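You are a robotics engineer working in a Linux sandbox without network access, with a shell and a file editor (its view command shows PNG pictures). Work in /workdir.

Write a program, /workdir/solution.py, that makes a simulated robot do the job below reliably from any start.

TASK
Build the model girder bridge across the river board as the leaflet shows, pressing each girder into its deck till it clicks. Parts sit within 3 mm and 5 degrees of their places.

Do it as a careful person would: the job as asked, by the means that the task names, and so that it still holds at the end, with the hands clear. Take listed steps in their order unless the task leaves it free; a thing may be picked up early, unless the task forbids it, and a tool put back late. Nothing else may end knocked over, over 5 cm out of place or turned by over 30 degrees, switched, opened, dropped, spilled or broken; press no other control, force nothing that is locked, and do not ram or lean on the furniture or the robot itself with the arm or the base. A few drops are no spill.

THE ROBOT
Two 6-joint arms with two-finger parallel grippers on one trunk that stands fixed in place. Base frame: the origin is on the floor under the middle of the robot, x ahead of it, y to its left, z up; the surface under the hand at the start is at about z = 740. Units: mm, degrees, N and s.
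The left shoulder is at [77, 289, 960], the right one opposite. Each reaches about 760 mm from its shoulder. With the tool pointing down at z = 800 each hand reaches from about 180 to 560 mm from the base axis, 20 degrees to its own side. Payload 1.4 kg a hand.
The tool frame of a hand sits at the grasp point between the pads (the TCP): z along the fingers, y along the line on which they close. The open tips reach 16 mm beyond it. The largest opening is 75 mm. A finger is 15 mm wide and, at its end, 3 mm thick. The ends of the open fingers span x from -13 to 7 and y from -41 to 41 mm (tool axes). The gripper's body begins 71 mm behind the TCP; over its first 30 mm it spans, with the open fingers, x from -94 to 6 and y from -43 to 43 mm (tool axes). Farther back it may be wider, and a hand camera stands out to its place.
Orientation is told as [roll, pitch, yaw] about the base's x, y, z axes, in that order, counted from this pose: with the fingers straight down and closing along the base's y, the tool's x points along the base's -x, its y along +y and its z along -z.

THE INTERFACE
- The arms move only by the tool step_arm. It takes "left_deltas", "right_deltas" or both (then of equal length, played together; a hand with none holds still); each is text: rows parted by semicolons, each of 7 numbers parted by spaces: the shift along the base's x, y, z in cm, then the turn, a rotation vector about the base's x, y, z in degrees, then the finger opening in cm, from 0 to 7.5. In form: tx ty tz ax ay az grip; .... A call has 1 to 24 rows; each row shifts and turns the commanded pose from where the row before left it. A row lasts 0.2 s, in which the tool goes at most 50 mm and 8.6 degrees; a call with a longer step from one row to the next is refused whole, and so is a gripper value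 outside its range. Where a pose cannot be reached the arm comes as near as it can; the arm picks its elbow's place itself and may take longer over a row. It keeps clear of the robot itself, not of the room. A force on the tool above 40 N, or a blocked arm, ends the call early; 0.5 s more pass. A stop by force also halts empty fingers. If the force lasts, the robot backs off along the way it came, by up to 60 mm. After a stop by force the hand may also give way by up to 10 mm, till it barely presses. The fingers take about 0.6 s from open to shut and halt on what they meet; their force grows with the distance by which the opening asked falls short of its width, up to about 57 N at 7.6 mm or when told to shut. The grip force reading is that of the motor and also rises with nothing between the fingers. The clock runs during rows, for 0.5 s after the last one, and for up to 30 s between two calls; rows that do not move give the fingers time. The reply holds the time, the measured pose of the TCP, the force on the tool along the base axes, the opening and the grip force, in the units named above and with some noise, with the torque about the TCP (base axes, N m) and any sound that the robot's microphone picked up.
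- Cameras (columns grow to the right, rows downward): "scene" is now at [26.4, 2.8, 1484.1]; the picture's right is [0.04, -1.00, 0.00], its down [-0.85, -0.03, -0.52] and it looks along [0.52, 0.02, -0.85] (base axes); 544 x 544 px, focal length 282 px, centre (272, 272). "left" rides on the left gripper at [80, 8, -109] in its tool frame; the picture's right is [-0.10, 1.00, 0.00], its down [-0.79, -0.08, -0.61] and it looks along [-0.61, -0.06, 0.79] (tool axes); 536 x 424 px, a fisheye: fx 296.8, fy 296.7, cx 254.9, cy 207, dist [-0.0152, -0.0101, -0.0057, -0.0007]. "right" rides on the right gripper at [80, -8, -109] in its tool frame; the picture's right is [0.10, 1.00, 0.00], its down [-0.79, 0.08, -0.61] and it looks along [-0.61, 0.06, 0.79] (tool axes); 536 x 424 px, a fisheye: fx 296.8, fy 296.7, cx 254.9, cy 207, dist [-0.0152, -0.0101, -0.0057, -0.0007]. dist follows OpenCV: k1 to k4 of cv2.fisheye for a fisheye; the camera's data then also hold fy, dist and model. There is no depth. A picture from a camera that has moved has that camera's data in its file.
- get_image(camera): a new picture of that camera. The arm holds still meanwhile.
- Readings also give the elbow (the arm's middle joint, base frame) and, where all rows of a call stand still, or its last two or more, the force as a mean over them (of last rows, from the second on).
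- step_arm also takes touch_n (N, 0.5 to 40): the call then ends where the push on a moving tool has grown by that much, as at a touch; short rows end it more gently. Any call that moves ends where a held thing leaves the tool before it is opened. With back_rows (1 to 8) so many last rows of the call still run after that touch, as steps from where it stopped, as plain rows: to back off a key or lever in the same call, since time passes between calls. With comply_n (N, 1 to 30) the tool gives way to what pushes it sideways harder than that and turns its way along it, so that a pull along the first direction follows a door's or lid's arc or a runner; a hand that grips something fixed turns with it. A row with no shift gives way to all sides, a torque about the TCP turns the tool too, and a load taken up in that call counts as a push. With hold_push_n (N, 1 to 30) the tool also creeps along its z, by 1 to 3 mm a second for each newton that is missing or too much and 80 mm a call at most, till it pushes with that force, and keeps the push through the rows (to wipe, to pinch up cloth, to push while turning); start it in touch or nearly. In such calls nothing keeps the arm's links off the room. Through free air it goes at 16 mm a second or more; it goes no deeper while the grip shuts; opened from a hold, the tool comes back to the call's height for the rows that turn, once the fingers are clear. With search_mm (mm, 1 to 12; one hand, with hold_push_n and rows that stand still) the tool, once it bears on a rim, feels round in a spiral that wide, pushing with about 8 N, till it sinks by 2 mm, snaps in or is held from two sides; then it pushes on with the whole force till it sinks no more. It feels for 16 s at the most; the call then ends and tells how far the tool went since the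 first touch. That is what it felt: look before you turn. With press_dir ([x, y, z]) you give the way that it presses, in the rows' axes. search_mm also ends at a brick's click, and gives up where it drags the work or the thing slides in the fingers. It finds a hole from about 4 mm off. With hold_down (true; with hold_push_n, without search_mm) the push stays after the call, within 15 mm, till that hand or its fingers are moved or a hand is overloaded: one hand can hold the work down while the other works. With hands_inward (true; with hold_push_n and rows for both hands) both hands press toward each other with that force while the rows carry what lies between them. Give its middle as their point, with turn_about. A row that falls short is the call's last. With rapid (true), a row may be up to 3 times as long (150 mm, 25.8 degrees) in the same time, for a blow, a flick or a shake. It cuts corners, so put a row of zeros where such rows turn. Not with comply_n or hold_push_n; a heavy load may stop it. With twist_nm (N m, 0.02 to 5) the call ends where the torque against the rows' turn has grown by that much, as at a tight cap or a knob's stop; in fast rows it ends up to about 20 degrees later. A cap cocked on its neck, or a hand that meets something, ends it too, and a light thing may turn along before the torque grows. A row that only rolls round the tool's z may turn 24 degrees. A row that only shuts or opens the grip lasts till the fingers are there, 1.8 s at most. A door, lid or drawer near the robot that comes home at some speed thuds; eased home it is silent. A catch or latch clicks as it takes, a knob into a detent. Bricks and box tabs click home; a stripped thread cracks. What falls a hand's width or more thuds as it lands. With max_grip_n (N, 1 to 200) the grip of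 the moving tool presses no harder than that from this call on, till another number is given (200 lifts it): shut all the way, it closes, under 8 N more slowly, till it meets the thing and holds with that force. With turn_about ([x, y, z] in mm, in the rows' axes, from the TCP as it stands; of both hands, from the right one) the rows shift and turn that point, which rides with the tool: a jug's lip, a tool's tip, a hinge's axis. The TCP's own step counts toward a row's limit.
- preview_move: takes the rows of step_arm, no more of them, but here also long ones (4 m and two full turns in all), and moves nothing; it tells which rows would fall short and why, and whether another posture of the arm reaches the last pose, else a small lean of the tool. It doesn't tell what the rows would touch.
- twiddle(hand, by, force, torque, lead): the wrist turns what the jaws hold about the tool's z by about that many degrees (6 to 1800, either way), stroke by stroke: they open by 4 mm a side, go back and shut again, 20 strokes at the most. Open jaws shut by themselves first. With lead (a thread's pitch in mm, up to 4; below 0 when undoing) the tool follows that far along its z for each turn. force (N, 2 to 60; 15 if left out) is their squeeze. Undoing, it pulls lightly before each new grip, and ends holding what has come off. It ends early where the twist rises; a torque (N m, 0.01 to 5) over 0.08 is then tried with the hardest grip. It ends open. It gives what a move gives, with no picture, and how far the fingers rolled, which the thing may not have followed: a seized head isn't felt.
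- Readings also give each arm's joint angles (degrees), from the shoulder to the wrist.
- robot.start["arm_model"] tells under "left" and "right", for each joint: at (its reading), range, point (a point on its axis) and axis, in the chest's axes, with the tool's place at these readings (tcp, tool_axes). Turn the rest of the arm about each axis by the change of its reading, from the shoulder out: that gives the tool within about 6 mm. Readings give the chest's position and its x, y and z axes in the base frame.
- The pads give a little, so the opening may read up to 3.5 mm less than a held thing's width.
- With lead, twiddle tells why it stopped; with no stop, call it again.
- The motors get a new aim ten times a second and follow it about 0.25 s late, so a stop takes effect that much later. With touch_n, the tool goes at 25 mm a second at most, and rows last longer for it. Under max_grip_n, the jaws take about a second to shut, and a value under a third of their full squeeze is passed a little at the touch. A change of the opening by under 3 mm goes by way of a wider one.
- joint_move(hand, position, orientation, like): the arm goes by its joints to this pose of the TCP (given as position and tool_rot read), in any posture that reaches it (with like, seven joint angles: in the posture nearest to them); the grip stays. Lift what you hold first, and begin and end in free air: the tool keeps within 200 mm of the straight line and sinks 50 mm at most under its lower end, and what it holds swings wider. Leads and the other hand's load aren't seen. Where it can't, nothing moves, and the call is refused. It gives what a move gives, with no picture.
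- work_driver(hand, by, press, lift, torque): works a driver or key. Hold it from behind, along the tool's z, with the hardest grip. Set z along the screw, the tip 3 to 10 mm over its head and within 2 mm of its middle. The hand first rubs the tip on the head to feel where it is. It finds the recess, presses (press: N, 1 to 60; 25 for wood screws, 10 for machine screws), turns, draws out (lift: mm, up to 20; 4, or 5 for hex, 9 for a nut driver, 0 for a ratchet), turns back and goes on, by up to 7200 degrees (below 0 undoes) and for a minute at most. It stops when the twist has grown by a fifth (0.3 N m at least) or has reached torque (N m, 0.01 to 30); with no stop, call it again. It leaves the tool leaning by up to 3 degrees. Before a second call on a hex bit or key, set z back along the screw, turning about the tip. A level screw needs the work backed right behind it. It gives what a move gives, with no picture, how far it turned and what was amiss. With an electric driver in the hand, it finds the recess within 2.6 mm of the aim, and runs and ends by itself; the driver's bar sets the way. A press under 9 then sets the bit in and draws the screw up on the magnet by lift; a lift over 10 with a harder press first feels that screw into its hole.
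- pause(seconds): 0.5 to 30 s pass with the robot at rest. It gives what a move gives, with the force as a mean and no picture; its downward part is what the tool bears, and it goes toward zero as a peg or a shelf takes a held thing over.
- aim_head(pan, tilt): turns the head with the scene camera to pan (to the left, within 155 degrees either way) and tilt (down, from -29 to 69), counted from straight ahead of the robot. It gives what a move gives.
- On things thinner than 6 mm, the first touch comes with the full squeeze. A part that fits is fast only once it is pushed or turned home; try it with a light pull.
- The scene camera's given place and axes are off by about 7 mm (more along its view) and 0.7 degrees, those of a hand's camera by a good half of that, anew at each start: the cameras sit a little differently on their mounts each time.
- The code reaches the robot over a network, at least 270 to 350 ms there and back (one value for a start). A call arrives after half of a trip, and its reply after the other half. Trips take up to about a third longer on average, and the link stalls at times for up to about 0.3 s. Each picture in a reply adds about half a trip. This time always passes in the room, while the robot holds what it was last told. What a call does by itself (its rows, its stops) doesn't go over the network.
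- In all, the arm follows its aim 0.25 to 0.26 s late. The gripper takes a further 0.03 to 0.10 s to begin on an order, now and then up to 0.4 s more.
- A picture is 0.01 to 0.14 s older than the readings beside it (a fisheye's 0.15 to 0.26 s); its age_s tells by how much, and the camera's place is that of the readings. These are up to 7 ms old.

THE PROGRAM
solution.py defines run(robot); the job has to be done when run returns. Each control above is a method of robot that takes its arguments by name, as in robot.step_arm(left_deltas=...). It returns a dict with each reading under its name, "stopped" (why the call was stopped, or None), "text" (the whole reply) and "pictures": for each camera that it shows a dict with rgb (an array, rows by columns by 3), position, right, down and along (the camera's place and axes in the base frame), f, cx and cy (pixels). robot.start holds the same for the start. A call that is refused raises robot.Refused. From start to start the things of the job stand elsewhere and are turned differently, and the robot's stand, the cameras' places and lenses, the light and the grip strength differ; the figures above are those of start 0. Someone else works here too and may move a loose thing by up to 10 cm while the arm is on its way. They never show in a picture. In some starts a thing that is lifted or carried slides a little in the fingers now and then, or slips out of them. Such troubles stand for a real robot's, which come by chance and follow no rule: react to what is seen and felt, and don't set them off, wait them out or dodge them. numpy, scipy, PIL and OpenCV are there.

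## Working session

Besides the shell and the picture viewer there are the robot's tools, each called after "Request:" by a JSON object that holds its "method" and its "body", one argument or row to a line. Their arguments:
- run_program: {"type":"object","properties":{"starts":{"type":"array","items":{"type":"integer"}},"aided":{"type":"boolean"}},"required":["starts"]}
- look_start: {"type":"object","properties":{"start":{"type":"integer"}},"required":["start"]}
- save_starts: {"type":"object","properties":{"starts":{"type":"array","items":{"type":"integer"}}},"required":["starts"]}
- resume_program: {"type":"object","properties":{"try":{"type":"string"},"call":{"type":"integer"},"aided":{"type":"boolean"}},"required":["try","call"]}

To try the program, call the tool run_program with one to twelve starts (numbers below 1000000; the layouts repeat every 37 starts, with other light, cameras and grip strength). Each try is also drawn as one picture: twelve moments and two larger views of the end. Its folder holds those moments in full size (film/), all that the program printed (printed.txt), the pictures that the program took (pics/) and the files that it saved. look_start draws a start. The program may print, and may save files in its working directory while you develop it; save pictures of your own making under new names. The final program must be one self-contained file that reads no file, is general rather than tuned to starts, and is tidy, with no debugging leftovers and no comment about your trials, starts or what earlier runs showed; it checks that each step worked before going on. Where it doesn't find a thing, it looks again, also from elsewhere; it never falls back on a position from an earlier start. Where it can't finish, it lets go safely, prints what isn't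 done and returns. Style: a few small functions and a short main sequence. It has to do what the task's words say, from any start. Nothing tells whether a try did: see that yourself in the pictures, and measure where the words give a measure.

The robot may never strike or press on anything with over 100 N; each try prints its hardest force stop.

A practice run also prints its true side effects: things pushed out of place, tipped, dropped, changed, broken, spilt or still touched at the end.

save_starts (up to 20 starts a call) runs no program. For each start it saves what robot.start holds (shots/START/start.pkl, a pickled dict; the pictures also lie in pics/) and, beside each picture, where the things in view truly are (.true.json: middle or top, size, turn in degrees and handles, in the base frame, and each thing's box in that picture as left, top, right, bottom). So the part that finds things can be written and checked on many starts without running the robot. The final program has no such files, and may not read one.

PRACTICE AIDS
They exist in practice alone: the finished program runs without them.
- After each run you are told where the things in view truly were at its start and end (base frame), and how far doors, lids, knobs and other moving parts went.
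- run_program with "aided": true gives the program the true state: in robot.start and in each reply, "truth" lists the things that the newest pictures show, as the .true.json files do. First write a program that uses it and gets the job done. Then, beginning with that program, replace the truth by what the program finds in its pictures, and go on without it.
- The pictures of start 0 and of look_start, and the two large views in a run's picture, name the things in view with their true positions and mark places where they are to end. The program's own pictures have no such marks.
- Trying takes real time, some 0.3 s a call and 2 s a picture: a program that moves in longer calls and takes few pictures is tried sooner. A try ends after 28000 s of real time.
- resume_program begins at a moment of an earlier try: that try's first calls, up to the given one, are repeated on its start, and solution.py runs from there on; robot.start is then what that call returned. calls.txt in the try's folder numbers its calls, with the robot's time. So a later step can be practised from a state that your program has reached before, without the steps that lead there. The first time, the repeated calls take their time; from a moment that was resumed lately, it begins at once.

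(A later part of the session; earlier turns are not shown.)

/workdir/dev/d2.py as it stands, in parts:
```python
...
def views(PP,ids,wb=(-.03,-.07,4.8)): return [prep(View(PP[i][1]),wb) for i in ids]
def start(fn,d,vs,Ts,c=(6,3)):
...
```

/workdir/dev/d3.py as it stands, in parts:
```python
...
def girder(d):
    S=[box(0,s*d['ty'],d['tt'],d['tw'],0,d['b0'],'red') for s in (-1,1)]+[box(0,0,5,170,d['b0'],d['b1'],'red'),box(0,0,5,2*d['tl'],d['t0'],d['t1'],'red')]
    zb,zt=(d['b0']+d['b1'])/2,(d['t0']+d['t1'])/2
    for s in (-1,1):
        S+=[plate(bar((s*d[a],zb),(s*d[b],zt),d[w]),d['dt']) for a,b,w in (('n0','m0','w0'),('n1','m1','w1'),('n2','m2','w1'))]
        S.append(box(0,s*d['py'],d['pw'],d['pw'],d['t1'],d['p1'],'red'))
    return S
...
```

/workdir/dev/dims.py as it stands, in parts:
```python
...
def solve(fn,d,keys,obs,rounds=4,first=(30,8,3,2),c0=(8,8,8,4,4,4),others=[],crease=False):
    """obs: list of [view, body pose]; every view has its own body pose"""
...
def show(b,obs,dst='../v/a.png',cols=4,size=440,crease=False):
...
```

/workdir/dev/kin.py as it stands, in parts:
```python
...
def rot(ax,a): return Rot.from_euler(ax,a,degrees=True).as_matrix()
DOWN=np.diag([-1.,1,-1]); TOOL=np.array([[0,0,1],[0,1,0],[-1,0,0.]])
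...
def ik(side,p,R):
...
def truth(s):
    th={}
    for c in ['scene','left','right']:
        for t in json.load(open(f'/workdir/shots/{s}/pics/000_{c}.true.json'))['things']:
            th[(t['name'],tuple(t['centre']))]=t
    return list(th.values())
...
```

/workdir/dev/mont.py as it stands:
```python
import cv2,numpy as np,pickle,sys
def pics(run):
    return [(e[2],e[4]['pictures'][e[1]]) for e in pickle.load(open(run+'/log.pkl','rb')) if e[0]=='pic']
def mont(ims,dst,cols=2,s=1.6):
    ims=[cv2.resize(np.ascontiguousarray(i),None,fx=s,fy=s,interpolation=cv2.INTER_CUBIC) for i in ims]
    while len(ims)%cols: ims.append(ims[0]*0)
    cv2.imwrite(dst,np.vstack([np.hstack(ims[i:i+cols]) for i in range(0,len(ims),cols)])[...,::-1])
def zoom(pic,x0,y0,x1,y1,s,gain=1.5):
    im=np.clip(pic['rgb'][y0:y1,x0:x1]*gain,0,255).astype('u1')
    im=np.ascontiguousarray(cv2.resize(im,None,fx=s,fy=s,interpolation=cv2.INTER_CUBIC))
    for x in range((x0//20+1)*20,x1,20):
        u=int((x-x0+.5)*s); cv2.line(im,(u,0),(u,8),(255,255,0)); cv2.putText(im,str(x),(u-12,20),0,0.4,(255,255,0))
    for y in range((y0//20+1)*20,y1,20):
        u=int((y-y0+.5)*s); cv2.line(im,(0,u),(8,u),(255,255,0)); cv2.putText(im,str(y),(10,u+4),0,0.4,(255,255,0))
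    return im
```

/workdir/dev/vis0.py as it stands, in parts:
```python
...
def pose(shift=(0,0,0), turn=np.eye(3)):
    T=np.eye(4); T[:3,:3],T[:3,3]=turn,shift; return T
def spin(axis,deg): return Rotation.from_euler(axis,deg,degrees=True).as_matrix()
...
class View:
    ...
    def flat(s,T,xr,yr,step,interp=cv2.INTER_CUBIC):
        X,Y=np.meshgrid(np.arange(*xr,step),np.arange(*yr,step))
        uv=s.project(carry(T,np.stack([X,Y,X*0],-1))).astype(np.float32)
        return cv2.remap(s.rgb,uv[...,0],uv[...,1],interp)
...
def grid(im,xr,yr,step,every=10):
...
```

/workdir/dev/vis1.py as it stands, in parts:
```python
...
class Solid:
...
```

View /workdir/v/a.png

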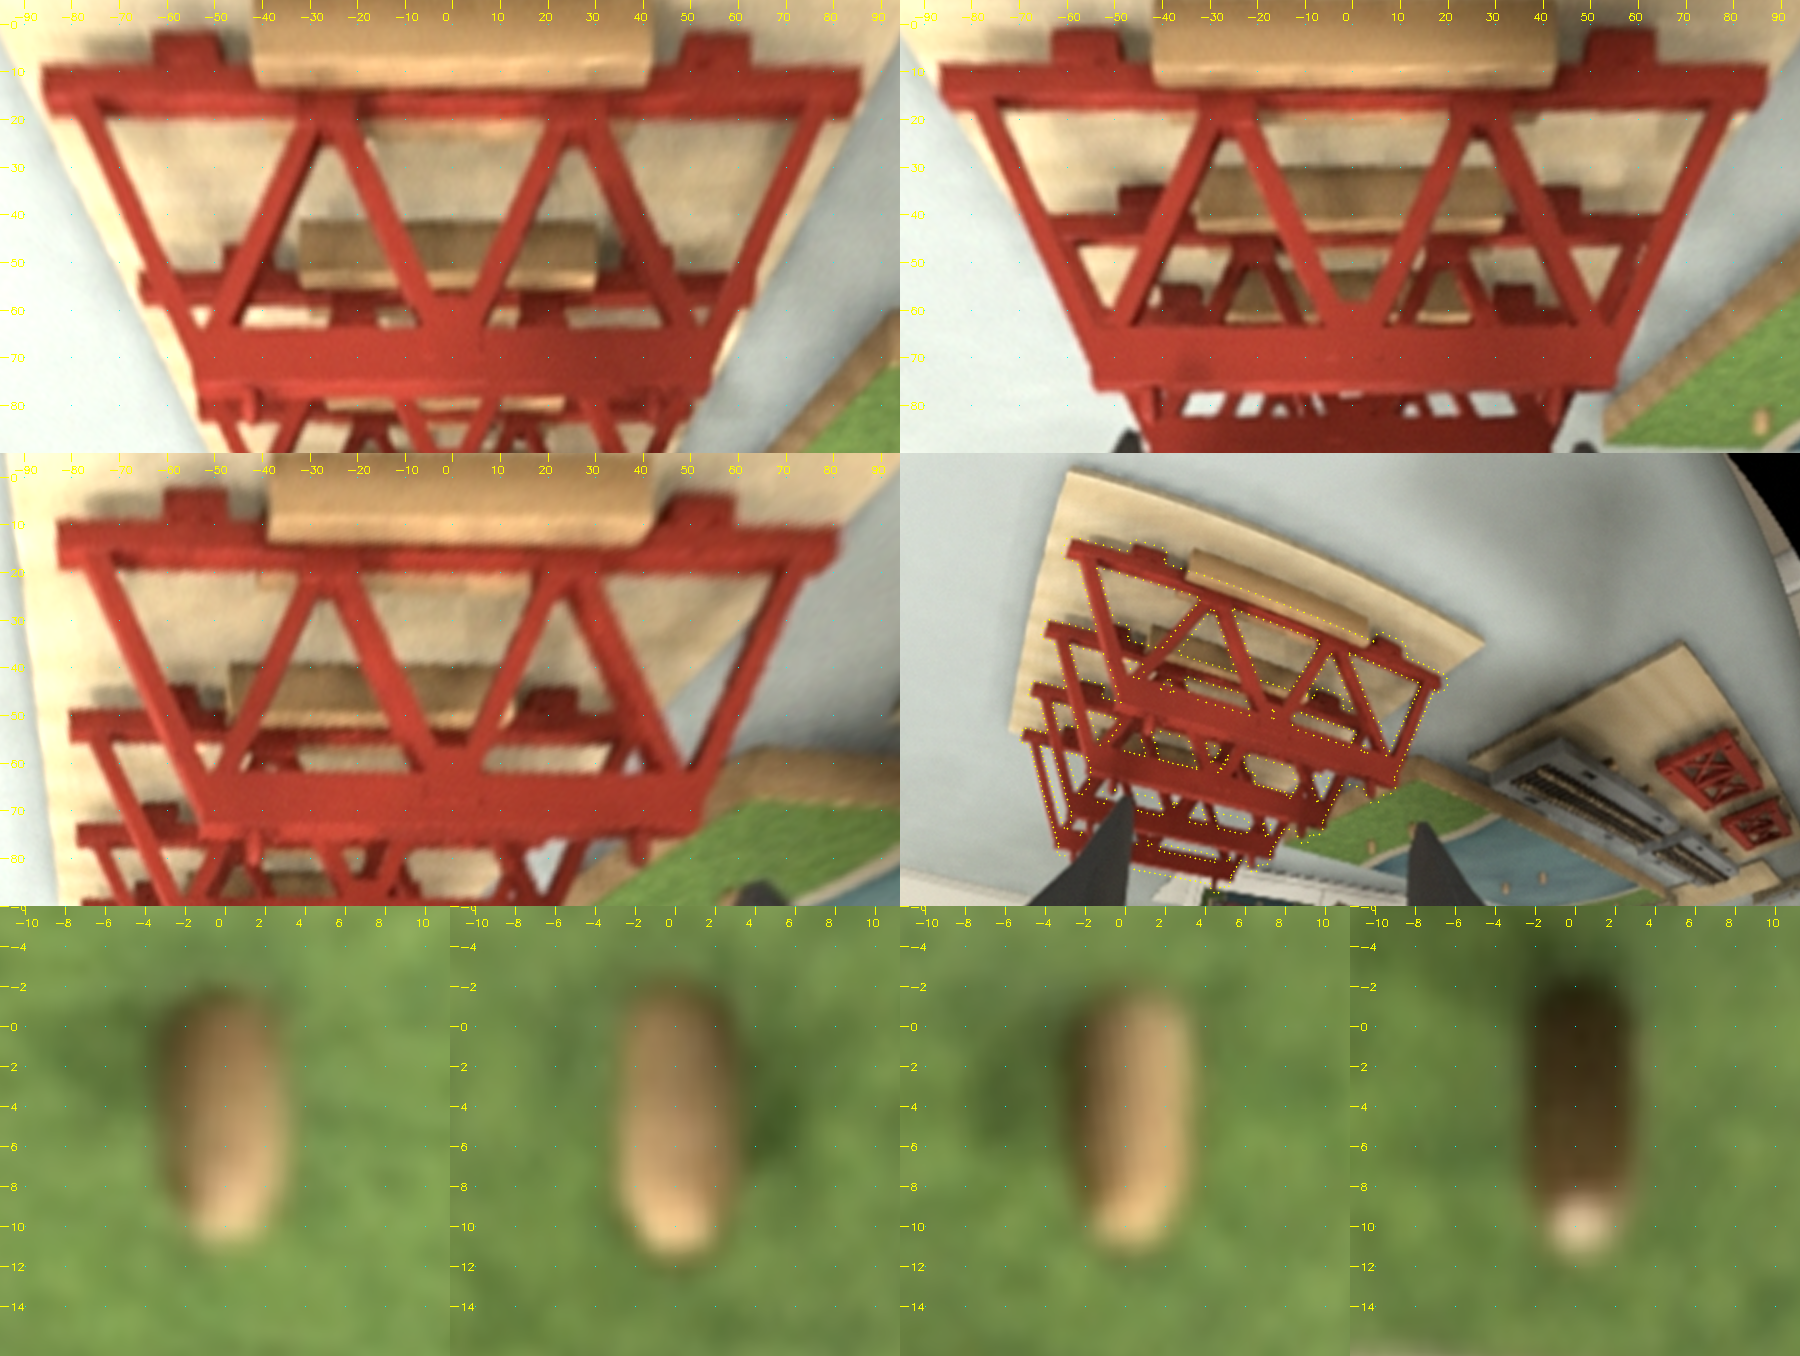

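```bash
cd /workdir/dev; cat > d4.py <<'EOF'
from d3 import *
G=tr('../runs/009_start18','lattice')
d=dict(ty=55,tt=5,tw=14,b0=8,b1=14,tl=53.5,t0=63,t1=75,n0=78,m0=51.5,n1=25.5,m1=51.5,n2=25.5,m2=0,w0=4.5,w1=4.5,dt=4,py=42.5,pw=3,p1=81,ri=3,ro=7,rl=80,rh=14,bx=0,bw=190,bl=200)
def rack(d):
    S=[box(d['bx'],0,d['bl'],d['bw'],-7,-1,'wood')]
    for x in (-75,-25,25,75):
        for so in girder(d): S.append(Solid(so.corners+[x,0,0],'red'))
        S+=[box(x+s*(d['ri']+d['ro'])/2,0,d['ro']-d['ri'],d['rl'],-1,d['rh'],'wood') for s in (-1,1)]
    return S
T=pose((422,-393,747),spin('z',5))
print(tr('../runs/009_start18','girder b'),tr('../runs/009_start18','masonry'))
obs=start(rack,d,views(P,range(26,32)),[T])
b=solve(rack,d,[k for k in d if k not in('tt',)],obs,5,first=(8,4,2),c0=(3,3,3,2,2,2),crease=False); show(b,obs,'../v/a.png',3,600,True)
EOF
python d4.py
```

```text
[{'name': 'girder board', 'centre': [422.0, -393.0, 750.0], 'size': [190.0, 200.0, 21.0], 'yaw': -85.0, 'tilt': 0, 'foot_top_z': [740.0, 761.0]}] [{'name': 'masonry board', 'centre': [389.0, 308.0, 743.0], 'size': [160.0, 235.0, 6.0], 'yaw': -87.0, 'tilt': 0, 'foot_top_z': [740.0, 746.0]}]
0.64/0.23 0.60/0.32 0.68/0.25 0.67/0.21 0.65/0.22 0.64/0.23
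ty=55.09(0.16) tw=13.42(0.30) b0=7.72(0.14) b1=13.81(0.11) tl=53.71(0.14) t0=61.89(0.12) t1=72.90(0.12) n0=78.31(0.12) m0=52.57(0.09) n1=25.85(0.14) m1=51.69(0.13) n2=26.35(0.14) m2=0.32(0.14) w0=4.45(0.09) w1=4.44(0.08) dt=4.01(0.12) py=42.07(0.13) pw=2.69(0.18) p1=79.78(3.00) ri=3.47(0.16) ro=8.97(2.57) rl=79.55(0.54) rh=13.23(0.20) bx=-0.76(0.13) bw=188.89(0.17) bl=198.72(0.21)
```

View /workdir/v/a.png

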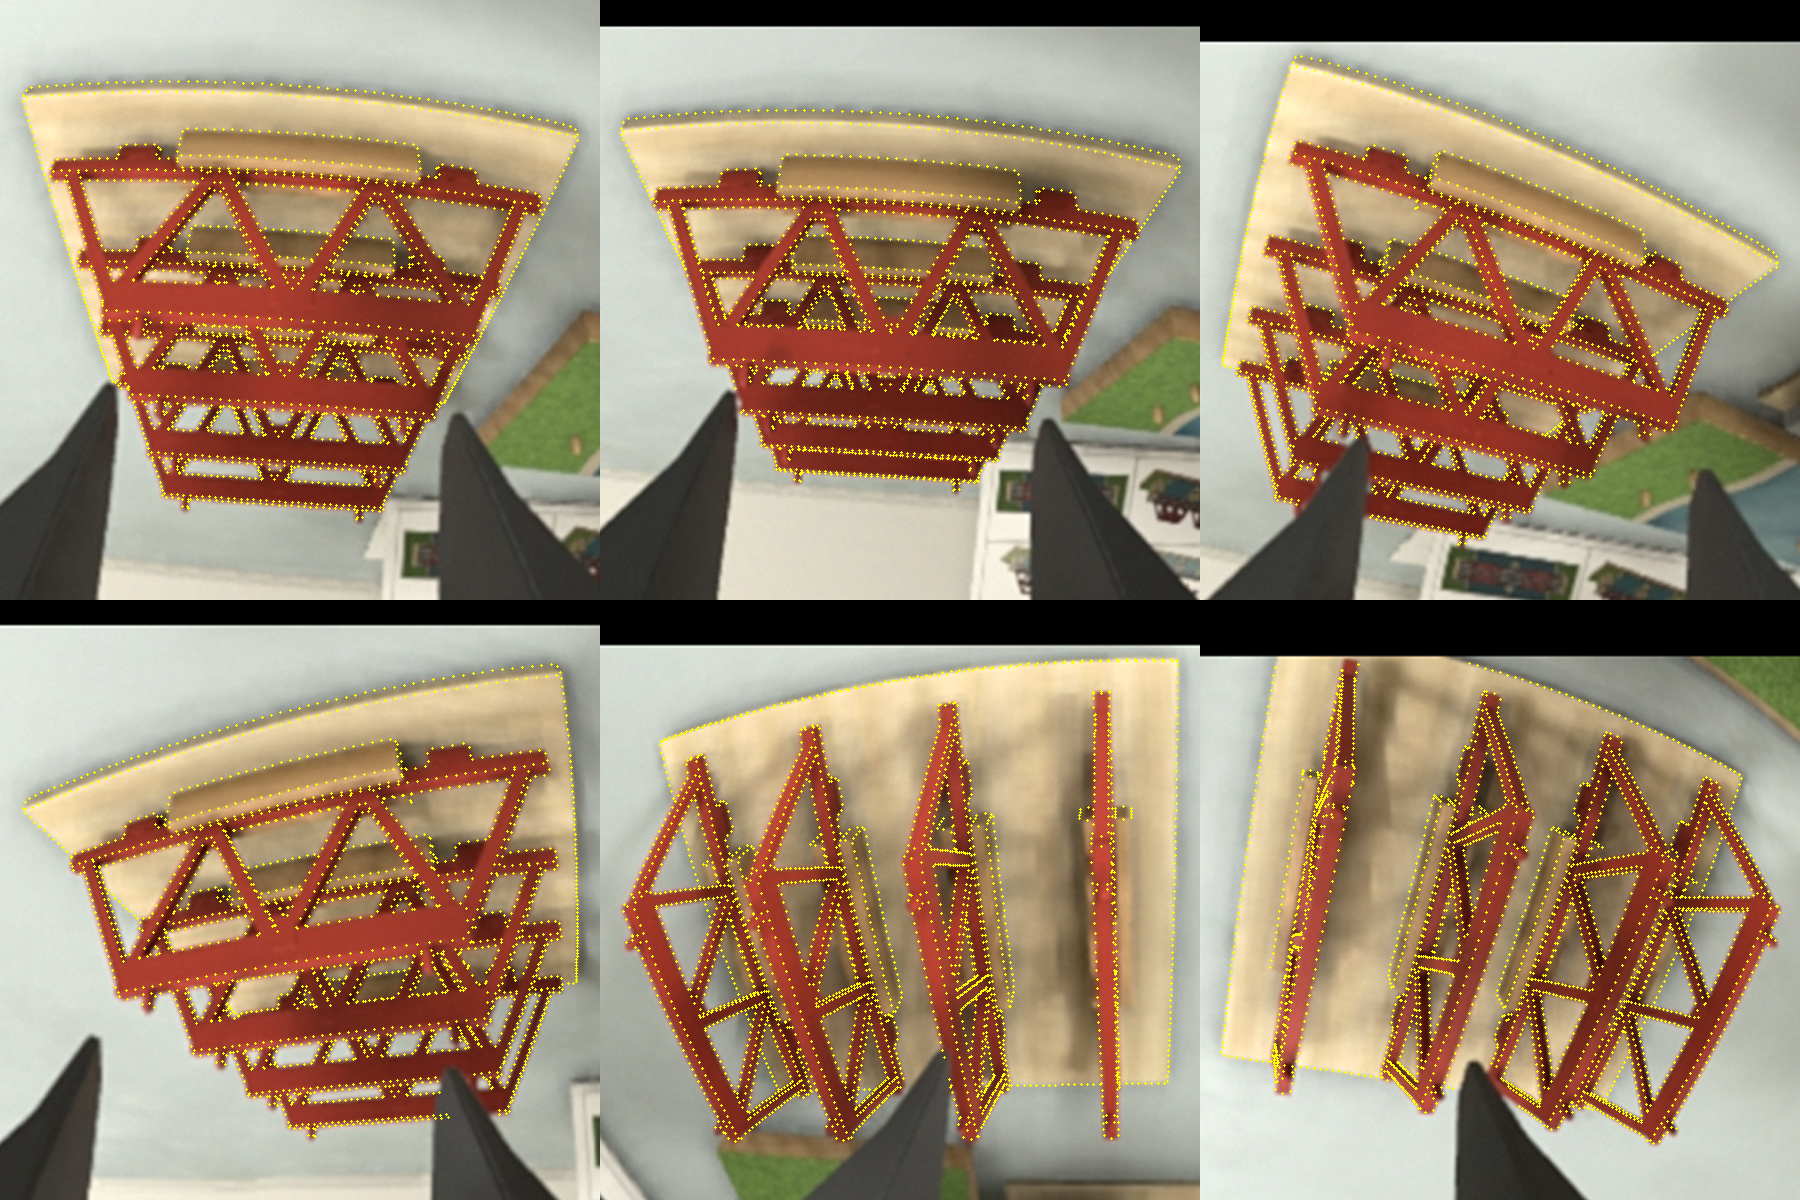

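```bash
cd /workdir/dev
cat > lay.py <<'EOF'
from kin import *
for s in range(37):
    T=truth(s); g=lambda n:[t for t in T if n in t['name']]
    st=pickle.load(open(f'../shots/{s}/start.pkl','rb'))
    r=g('river')[0]; c=np.array(r['centre'][:2]); f=lambda t,o=c:'%4d %4d %4d'%(*(np.array(t['centre'][:2])-o),(t['yaw']+270)%180-90)
    print('%2d'%s,f(r,0),'|db',f(g('deck board')[0]),'|rack',f(g('girder board')[0],0),'|mb',f(g('masonry')[0]),'|decks',*[f(t)+' t%d'%t['tilt'] for t in g('bridge deck')], r['foot_top_z'][0], st['chest position'])
EOF
python lay.py
```

```text
 0  565   21   89 |db -180    9  -90 |rack  518 -373  -76 |mb  -67  339   88 |decks -137  -99  -90 t0 -137  117  -90 t0 740.0 [-0.1, -0.1, 960.2]
 1  635   35  -84 |db -200   -5  -90 |rack  564 -329   82 |mb  -90  335  -90 |decks -157 -113  -90 t0 -157  103  -90 t0 740.0 [0.0, 0.1, 959.9]
 2  472  133  -87 |db -187   -3  -90 |rack  405 -247   81 |mb  -77  337  -90 |decks -144 -111  -90 t0 -144  105  -90 t0 740.0 [0.1, 0.1, 960.1]
 3  579  -77   88 |db -194    7  -90 |rack  523 -451  -85 |mb  -88  362  -83 |decks -262 -227   79 t3 -151  115  -90 t0 740.0 [0.1, 0.2, 960.1]
 4  452  -23  -89 |db -212    4   89 |rack  376 -381   88 |mb -107  343  -90 |decks -170 -104   89 t0 -168  112   89 t0 740.0 [-0.0, -0.0, 960.0]
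 5  594  -20   88 |db -209    0  -90 |rack  528 -374   89 |mb  -99  340  -90 |decks -166 -108  -90 t0 -166  108  -90 t0 740.0 [0.1, 0.1, 959.8]
 6  570   80  -90 |db -185    0  -90 |rack  524 -306  -71 |mb  -75  334   87 |decks -142 -108  -90 t0 -142  108  -90 t0 740.0 [-0.0, -0.0, 959.8]
 7  579   24  -89 |db -194    6  -90 |rack  517 -350  -77 |mb  -93  358   87 |decks -151 -102  -90 t0 -151  114  -90 t0 740.0 [-0.1, -0.1, 960.0]
 8  597   74  -87 |db -212    3  -89 |rack  522 -307   73 |mb  -97  342  -86 |decks -276 -248   80 t3 -171  112  -89 t0 740.0 [0.0, -0.1, 960.1]
 9  647  -81   87 |db -212   11  -90 |rack  560 -454   79 |mb -102  351  -90 |decks -169  -97  -90 t0 -169  119  -90 t0 740.0 [-0.0, 0.1, 960.0]
10  589   32   86 |db -197   -4  -88 |rack  519 -373  -89 |mb -107  338  -90 |decks -150 -110  -88 t0 -158  105  -88 t0 740.0 [0.2, -0.1, 960.1]Traceback (most recent call last):
  File "/workdir/dev/lay.py", line 6, in <module>
    print('%2d'%s,f(r,0),'|db',f(g('deck board')[0]),'|rack',f(g('girder board')[0],0),'|mb',f(g('masonry')[0]),'|decks',*[f(t)+' t%d'%t['tilt'] for t in g('bridge deck')], r['foot_top_z'][0], st['chest position'])
                                 ~~~~~~~~~~~~~~~^^^
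IndexError: list index out of range
```

```bash
cd /workdir/dev; cat > lay.py <<'EOF'
from kin import *
for s in range(37):
    T=truth(s); g=lambda n:[t for t in T if n in t['name']]
    r=g('river')[0]; c=np.array(r['centre'][:2]); f=lambda ts,o=c,a=0:' ;'.join('%4d %4d %3d'%(*(np.array(t['centre'][:2])-o),(t['yaw']+a)%180-90)+(' t%d'%t['tilt'] if t['tilt'] else '') for t in ts)
    dk=[t for t in g('bridge deck') if t['foot_top_z'][0]!=753 or t['tilt']]
    print('%2d'%s,f([r],0),'|db',f(g('deck board')),'|rack',f(g('girder board'),0),'|mb',f(g('masonry')),'|',f(dk))
EOF
python lay.py
```

```text
 0  565   21  -1 |db -180    9   0 |rack  518 -373  14 |mb  -67  339  -2 | 
 1  635   35   6 |db -200   -5   0 |rack  564 -329  -8 |mb  -90  335   0 | 
 2  472  133   3 |db -187   -3   0 |rack  405 -247  -9 |mb  -77  337   0 | 
 3  579  -77  -2 |db -194    7   0 |rack  523 -451   5 |mb  -88  362   7 | -262 -227 -11 t3
 4  452  -23   1 |db -212    4  -1 |rack  376 -381  -2 |mb -107  343   0 | 
 5  594  -20  -2 |db -209    0   0 |rack  528 -374  -1 |mb  -99  340   0 | 
 6  570   80   0 |db -185    0   0 |rack  524 -306  19 |mb  -75  334  -3 | 
 7  579   24   1 |db -194    6   0 |rack  517 -350  13 |mb  -93  358  -3 | 
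 8  597   74   3 |db -212    3   1 |rack  522 -307 -17 |mb  -97  342   4 | -276 -248 -10 t3
 9  647  -81  -3 |db -212   11   0 |rack  560 -454 -11 |mb -102  351   0 | 
10  589   32  -4 |db -197   -4   2 |rack  519 -373   1 |mb -107  338   0 | 
11  594   17  -1 |db  |rack  515 -349 -10 |mb  -99  353   0 | 
12  498  137   4 |db -213   -7   0 |rack  424 -274 -12 |mb -103  333   0 | 
13  501  -14   0 |db -216   -6   0 |rack  423 -387   3 |mb -106  334   0 | -234  277 -28
14  583  -14  -4 |db -192   -8   1 |rack  516 -383  11 |mb  -95  349  -1 | 
15  483   79   4 |db -198    1   0 |rack  410 -325 -16 |mb  -88  341   0 | 
16  584  -23  -1 |db -199    3   0 |rack  517 -399 -15 |mb -101  356   3 | -278 -264   4 t2
17  591  -12   0 |db -209   -7  -2 |rack  523 -409   8 |mb  -96  332   0 | -170 -154  -3 t6
18  488  -24   0 |db -185    3   4 |rack  422 -393   5 |mb  -99  332   3 | 
19  589  -78   0 |db -208    5   5 |rack  526 -426   4 |mb  -94  333   0 | 
20  587   40   2 |db -202  -10   0 |rack  518 -371 -10 |mb  -92  330   0 | 
21  638   34  -1 |db  |rack  565 -332   0 |mb  -93  336   0 | 
22  530   75   1 |db -198    2   1 |rack  461 -291   1 |mb  -85  345   0 | 
23  482  -33   1 |db -197   13   0 |rack  422 -388  -1 |mb  -84  368   3 | 
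24  626   29  -1 |db -191    1   0 |rack  569 -357   5 |mb  -81  341   0 | 
25  581   78  -2 |db -196    2   0 |rack  530 -310 -10 |mb  -83  334   1 | 
26  584  139   1 |db -192  -13   5 |rack  522 -237 -15 |mb  -72  331   0 | 
27  570  -72  -1 |db  |rack  512 -446   3 |mb  -75  342   0 | -144 -139  -3 t6 ;-267  344  -3
28  570  130   0 |db -185    0   0 |rack  506 -235  -8 |mb  | 
29  600   -6   0 |db -215  -14   0 |rack  529 -393   5 |mb -105  326   0 | -245 -264  -7 t3
30  551  -30   0 |db -216   10   0 |rack  477 -416  -3 |mb  -96  330   1 | -261 -245  18 t2 ;-291  252  -4 t3
31  589   78  -8 |db -204    2   0 |rack  513 -307  12 |mb  -94  342   0 | 
32  600  -66   3 |db -215   -4   0 |rack  506 -472  -3 |mb -105  336   0 | -242  243 -32
33  564  -19  -1 |db -179   -1   0 |rack  528 -402   8 |mb  -60  372  -6 | -238 -241 -20 t3
34  604   79   3 |db -197    2   2 |rack  517 -327  -3 |mb -112  339  -1 | -156  172   5 t3
35  594  -20  -2 |db -198    1   1 |rack  508 -399  -6 |mb  -95  341  -4 | 
36  531  134  -1 |db  |rack  458 -273 -17 |mb  -86  336   0 | -146 -156  -9 t6
```

```bash
cd /workdir/dev; cat > reach.py <<'EOF'
from kin import *
def ext(side,p,R):
    q=ik(side,p,R)
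    if q is None: return -99
    return min(q[2]+76.2-15,85-q[2],86-abs(q[3]),86-abs(q[4]),115-abs(q[5]))
for name,z in (('girder',905),('deck',845),('brace',920),('rack',850)):
    print(name,'lean 0 20 30 40 50 60 70 | from the other side')
    for y in ((-175,-100,-50,0,50,100,150,200) if name!='rack' else (-470,-400,-300,-235)):
        row=[]
        for sg in (1,-1):
          for lean in (0,20,30,40,50,60,70):
            R=rot('x',sg*lean)@rot('z',90*sg)@DOWN
            xs=[x for x in range(200,700,5) if ext('right',np.array([x,y,z]),R)>0]
            row.append(max(xs) if xs else 0)
        print(y,row)
EOF
python reach.py
cat > edge.py <<'EOF'
from vis1 import *
from mont import *
from kin import truth
ims=[]
for s in (1,9,21,24,3,30):
    st=pickle.load(open(f'../shots/{s}/start.pkl','rb')); v=View(st['pictures']['scene'])
    ims.append(grid(v.flat(pose((0,0,740),np.array([[0,1,0],[1,0,0],[0,0,1.]])),(-600,650),(200,800),1.4)*1.3,(-600,650),(200,800),1.4,100))
mont(ims,'../v/a.png',2,1)
EOF
python edge.py
```

```text
girder lean 0 20 30 40 50 60 70 | from the other side
-175 [520, 545, 555, 560, 570, 570, 570, 540, 495, 0, 0, 0, 0, 0]
-100 [485, 530, 545, 560, 570, 585, 595, 525, 0, 0, 0, 0, 0, 0]
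-50 [450, 510, 530, 550, 565, 585, 600, 505, 0, 0, 0, 0, 0, 0]
0 [410, 480, 510, 535, 555, 580, 600, 0, 0, 0, 0, 0, 0, 0]
50 [350, 445, 480, 515, 540, 565, 595, 0, 0, 0, 0, 0, 0, 0]
100 [265, 400, 445, 485, 520, 550, 580, 0, 0, 0, 0, 0, 0, 0]
150 [0, 340, 400, 445, 490, 525, 555, 0, 0, 0, 0, 0, 0, 0]
200 [0, 250, 335, 400, 450, 490, 525, 0, 0, 0, 0, 0, 0, 0]
deck lean 0 20 30 40 50 60 70 | from the other side
-175 [545, 565, 575, 580, 585, 585, 580, 565, 540, 515, 0, 0, 0, 0]
-100 [510, 550, 565, 575, 585, 595, 605, 550, 0, 0, 0, 0, 0, 0]
-50 [480, 530, 550, 565, 580, 595, 610, 530, 0, 0, 0, 0, 0, 0]
0 [440, 505, 530, 550, 570, 590, 610, 0, 0, 0, 0, 0, 0, 0]
50 [390, 470, 505, 530, 555, 580, 600, 0, 0, 0, 0, 0, 0, 0]
100 [320, 430, 470, 505, 535, 560, 585, 0, 0, 0, 0, 0, 0, 0]
150 [205, 370, 425, 470, 505, 535, 560, 0, 0, 0, 0, 0, 0, 0]
200 [0, 295, 365, 420, 465, 505, 530, 0, 0, 0, 0, 0, 0, 0]
brace lean 0 20 30 40 50 60 70 | from the other side
-175 [505, 540, 550, 555, 560, 565, 560, 530, 480, 0, 0, 0, 0, 0]
-100 [470, 520, 540, 555, 565, 580, 590, 510, 0, 0, 0, 0, 0, 0]
-50 [435, 500, 525, 545, 560, 580, 600, 0, 0, 0, 0, 0, 0, 0]
0 [395, 475, 500, 530, 550, 575, 600, 0, 0, 0, 0, 0, 0, 0]
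50 [330, 440, 475, 505, 535, 565, 590, 0, 0, 0, 0, 0, 0, 0]
100 [240, 390, 440, 480, 515, 545, 575, 0, 0, 0, 0, 0, 0, 0]
150 [0, 330, 390, 440, 480, 520, 550, 0, 0, 0, 0, 0, 0, 0]
200 [0, 230, 325, 390, 440, 485, 520, 0, 0, 0, 0, 0, 0, 0]
rack lean 0 20 30 40 50 60 70 | from the other side
-470 [555, 515, 0, 0, 0, 0, 0, 525, 555, 570, 580, 585, 590, 595]
-400 [570, 550, 525, 0, 0, 0, 0, 550, 570, 575, 580, 580, 575, 565]
-300 [570, 570, 565, 555, 535, 0, 0, 570, 570, 565, 555, 535, 0, 0]
-235 [560, 570, 575, 575, 570, 560, 0, 570, 560, 545, 520, 0, 0, 0]
```

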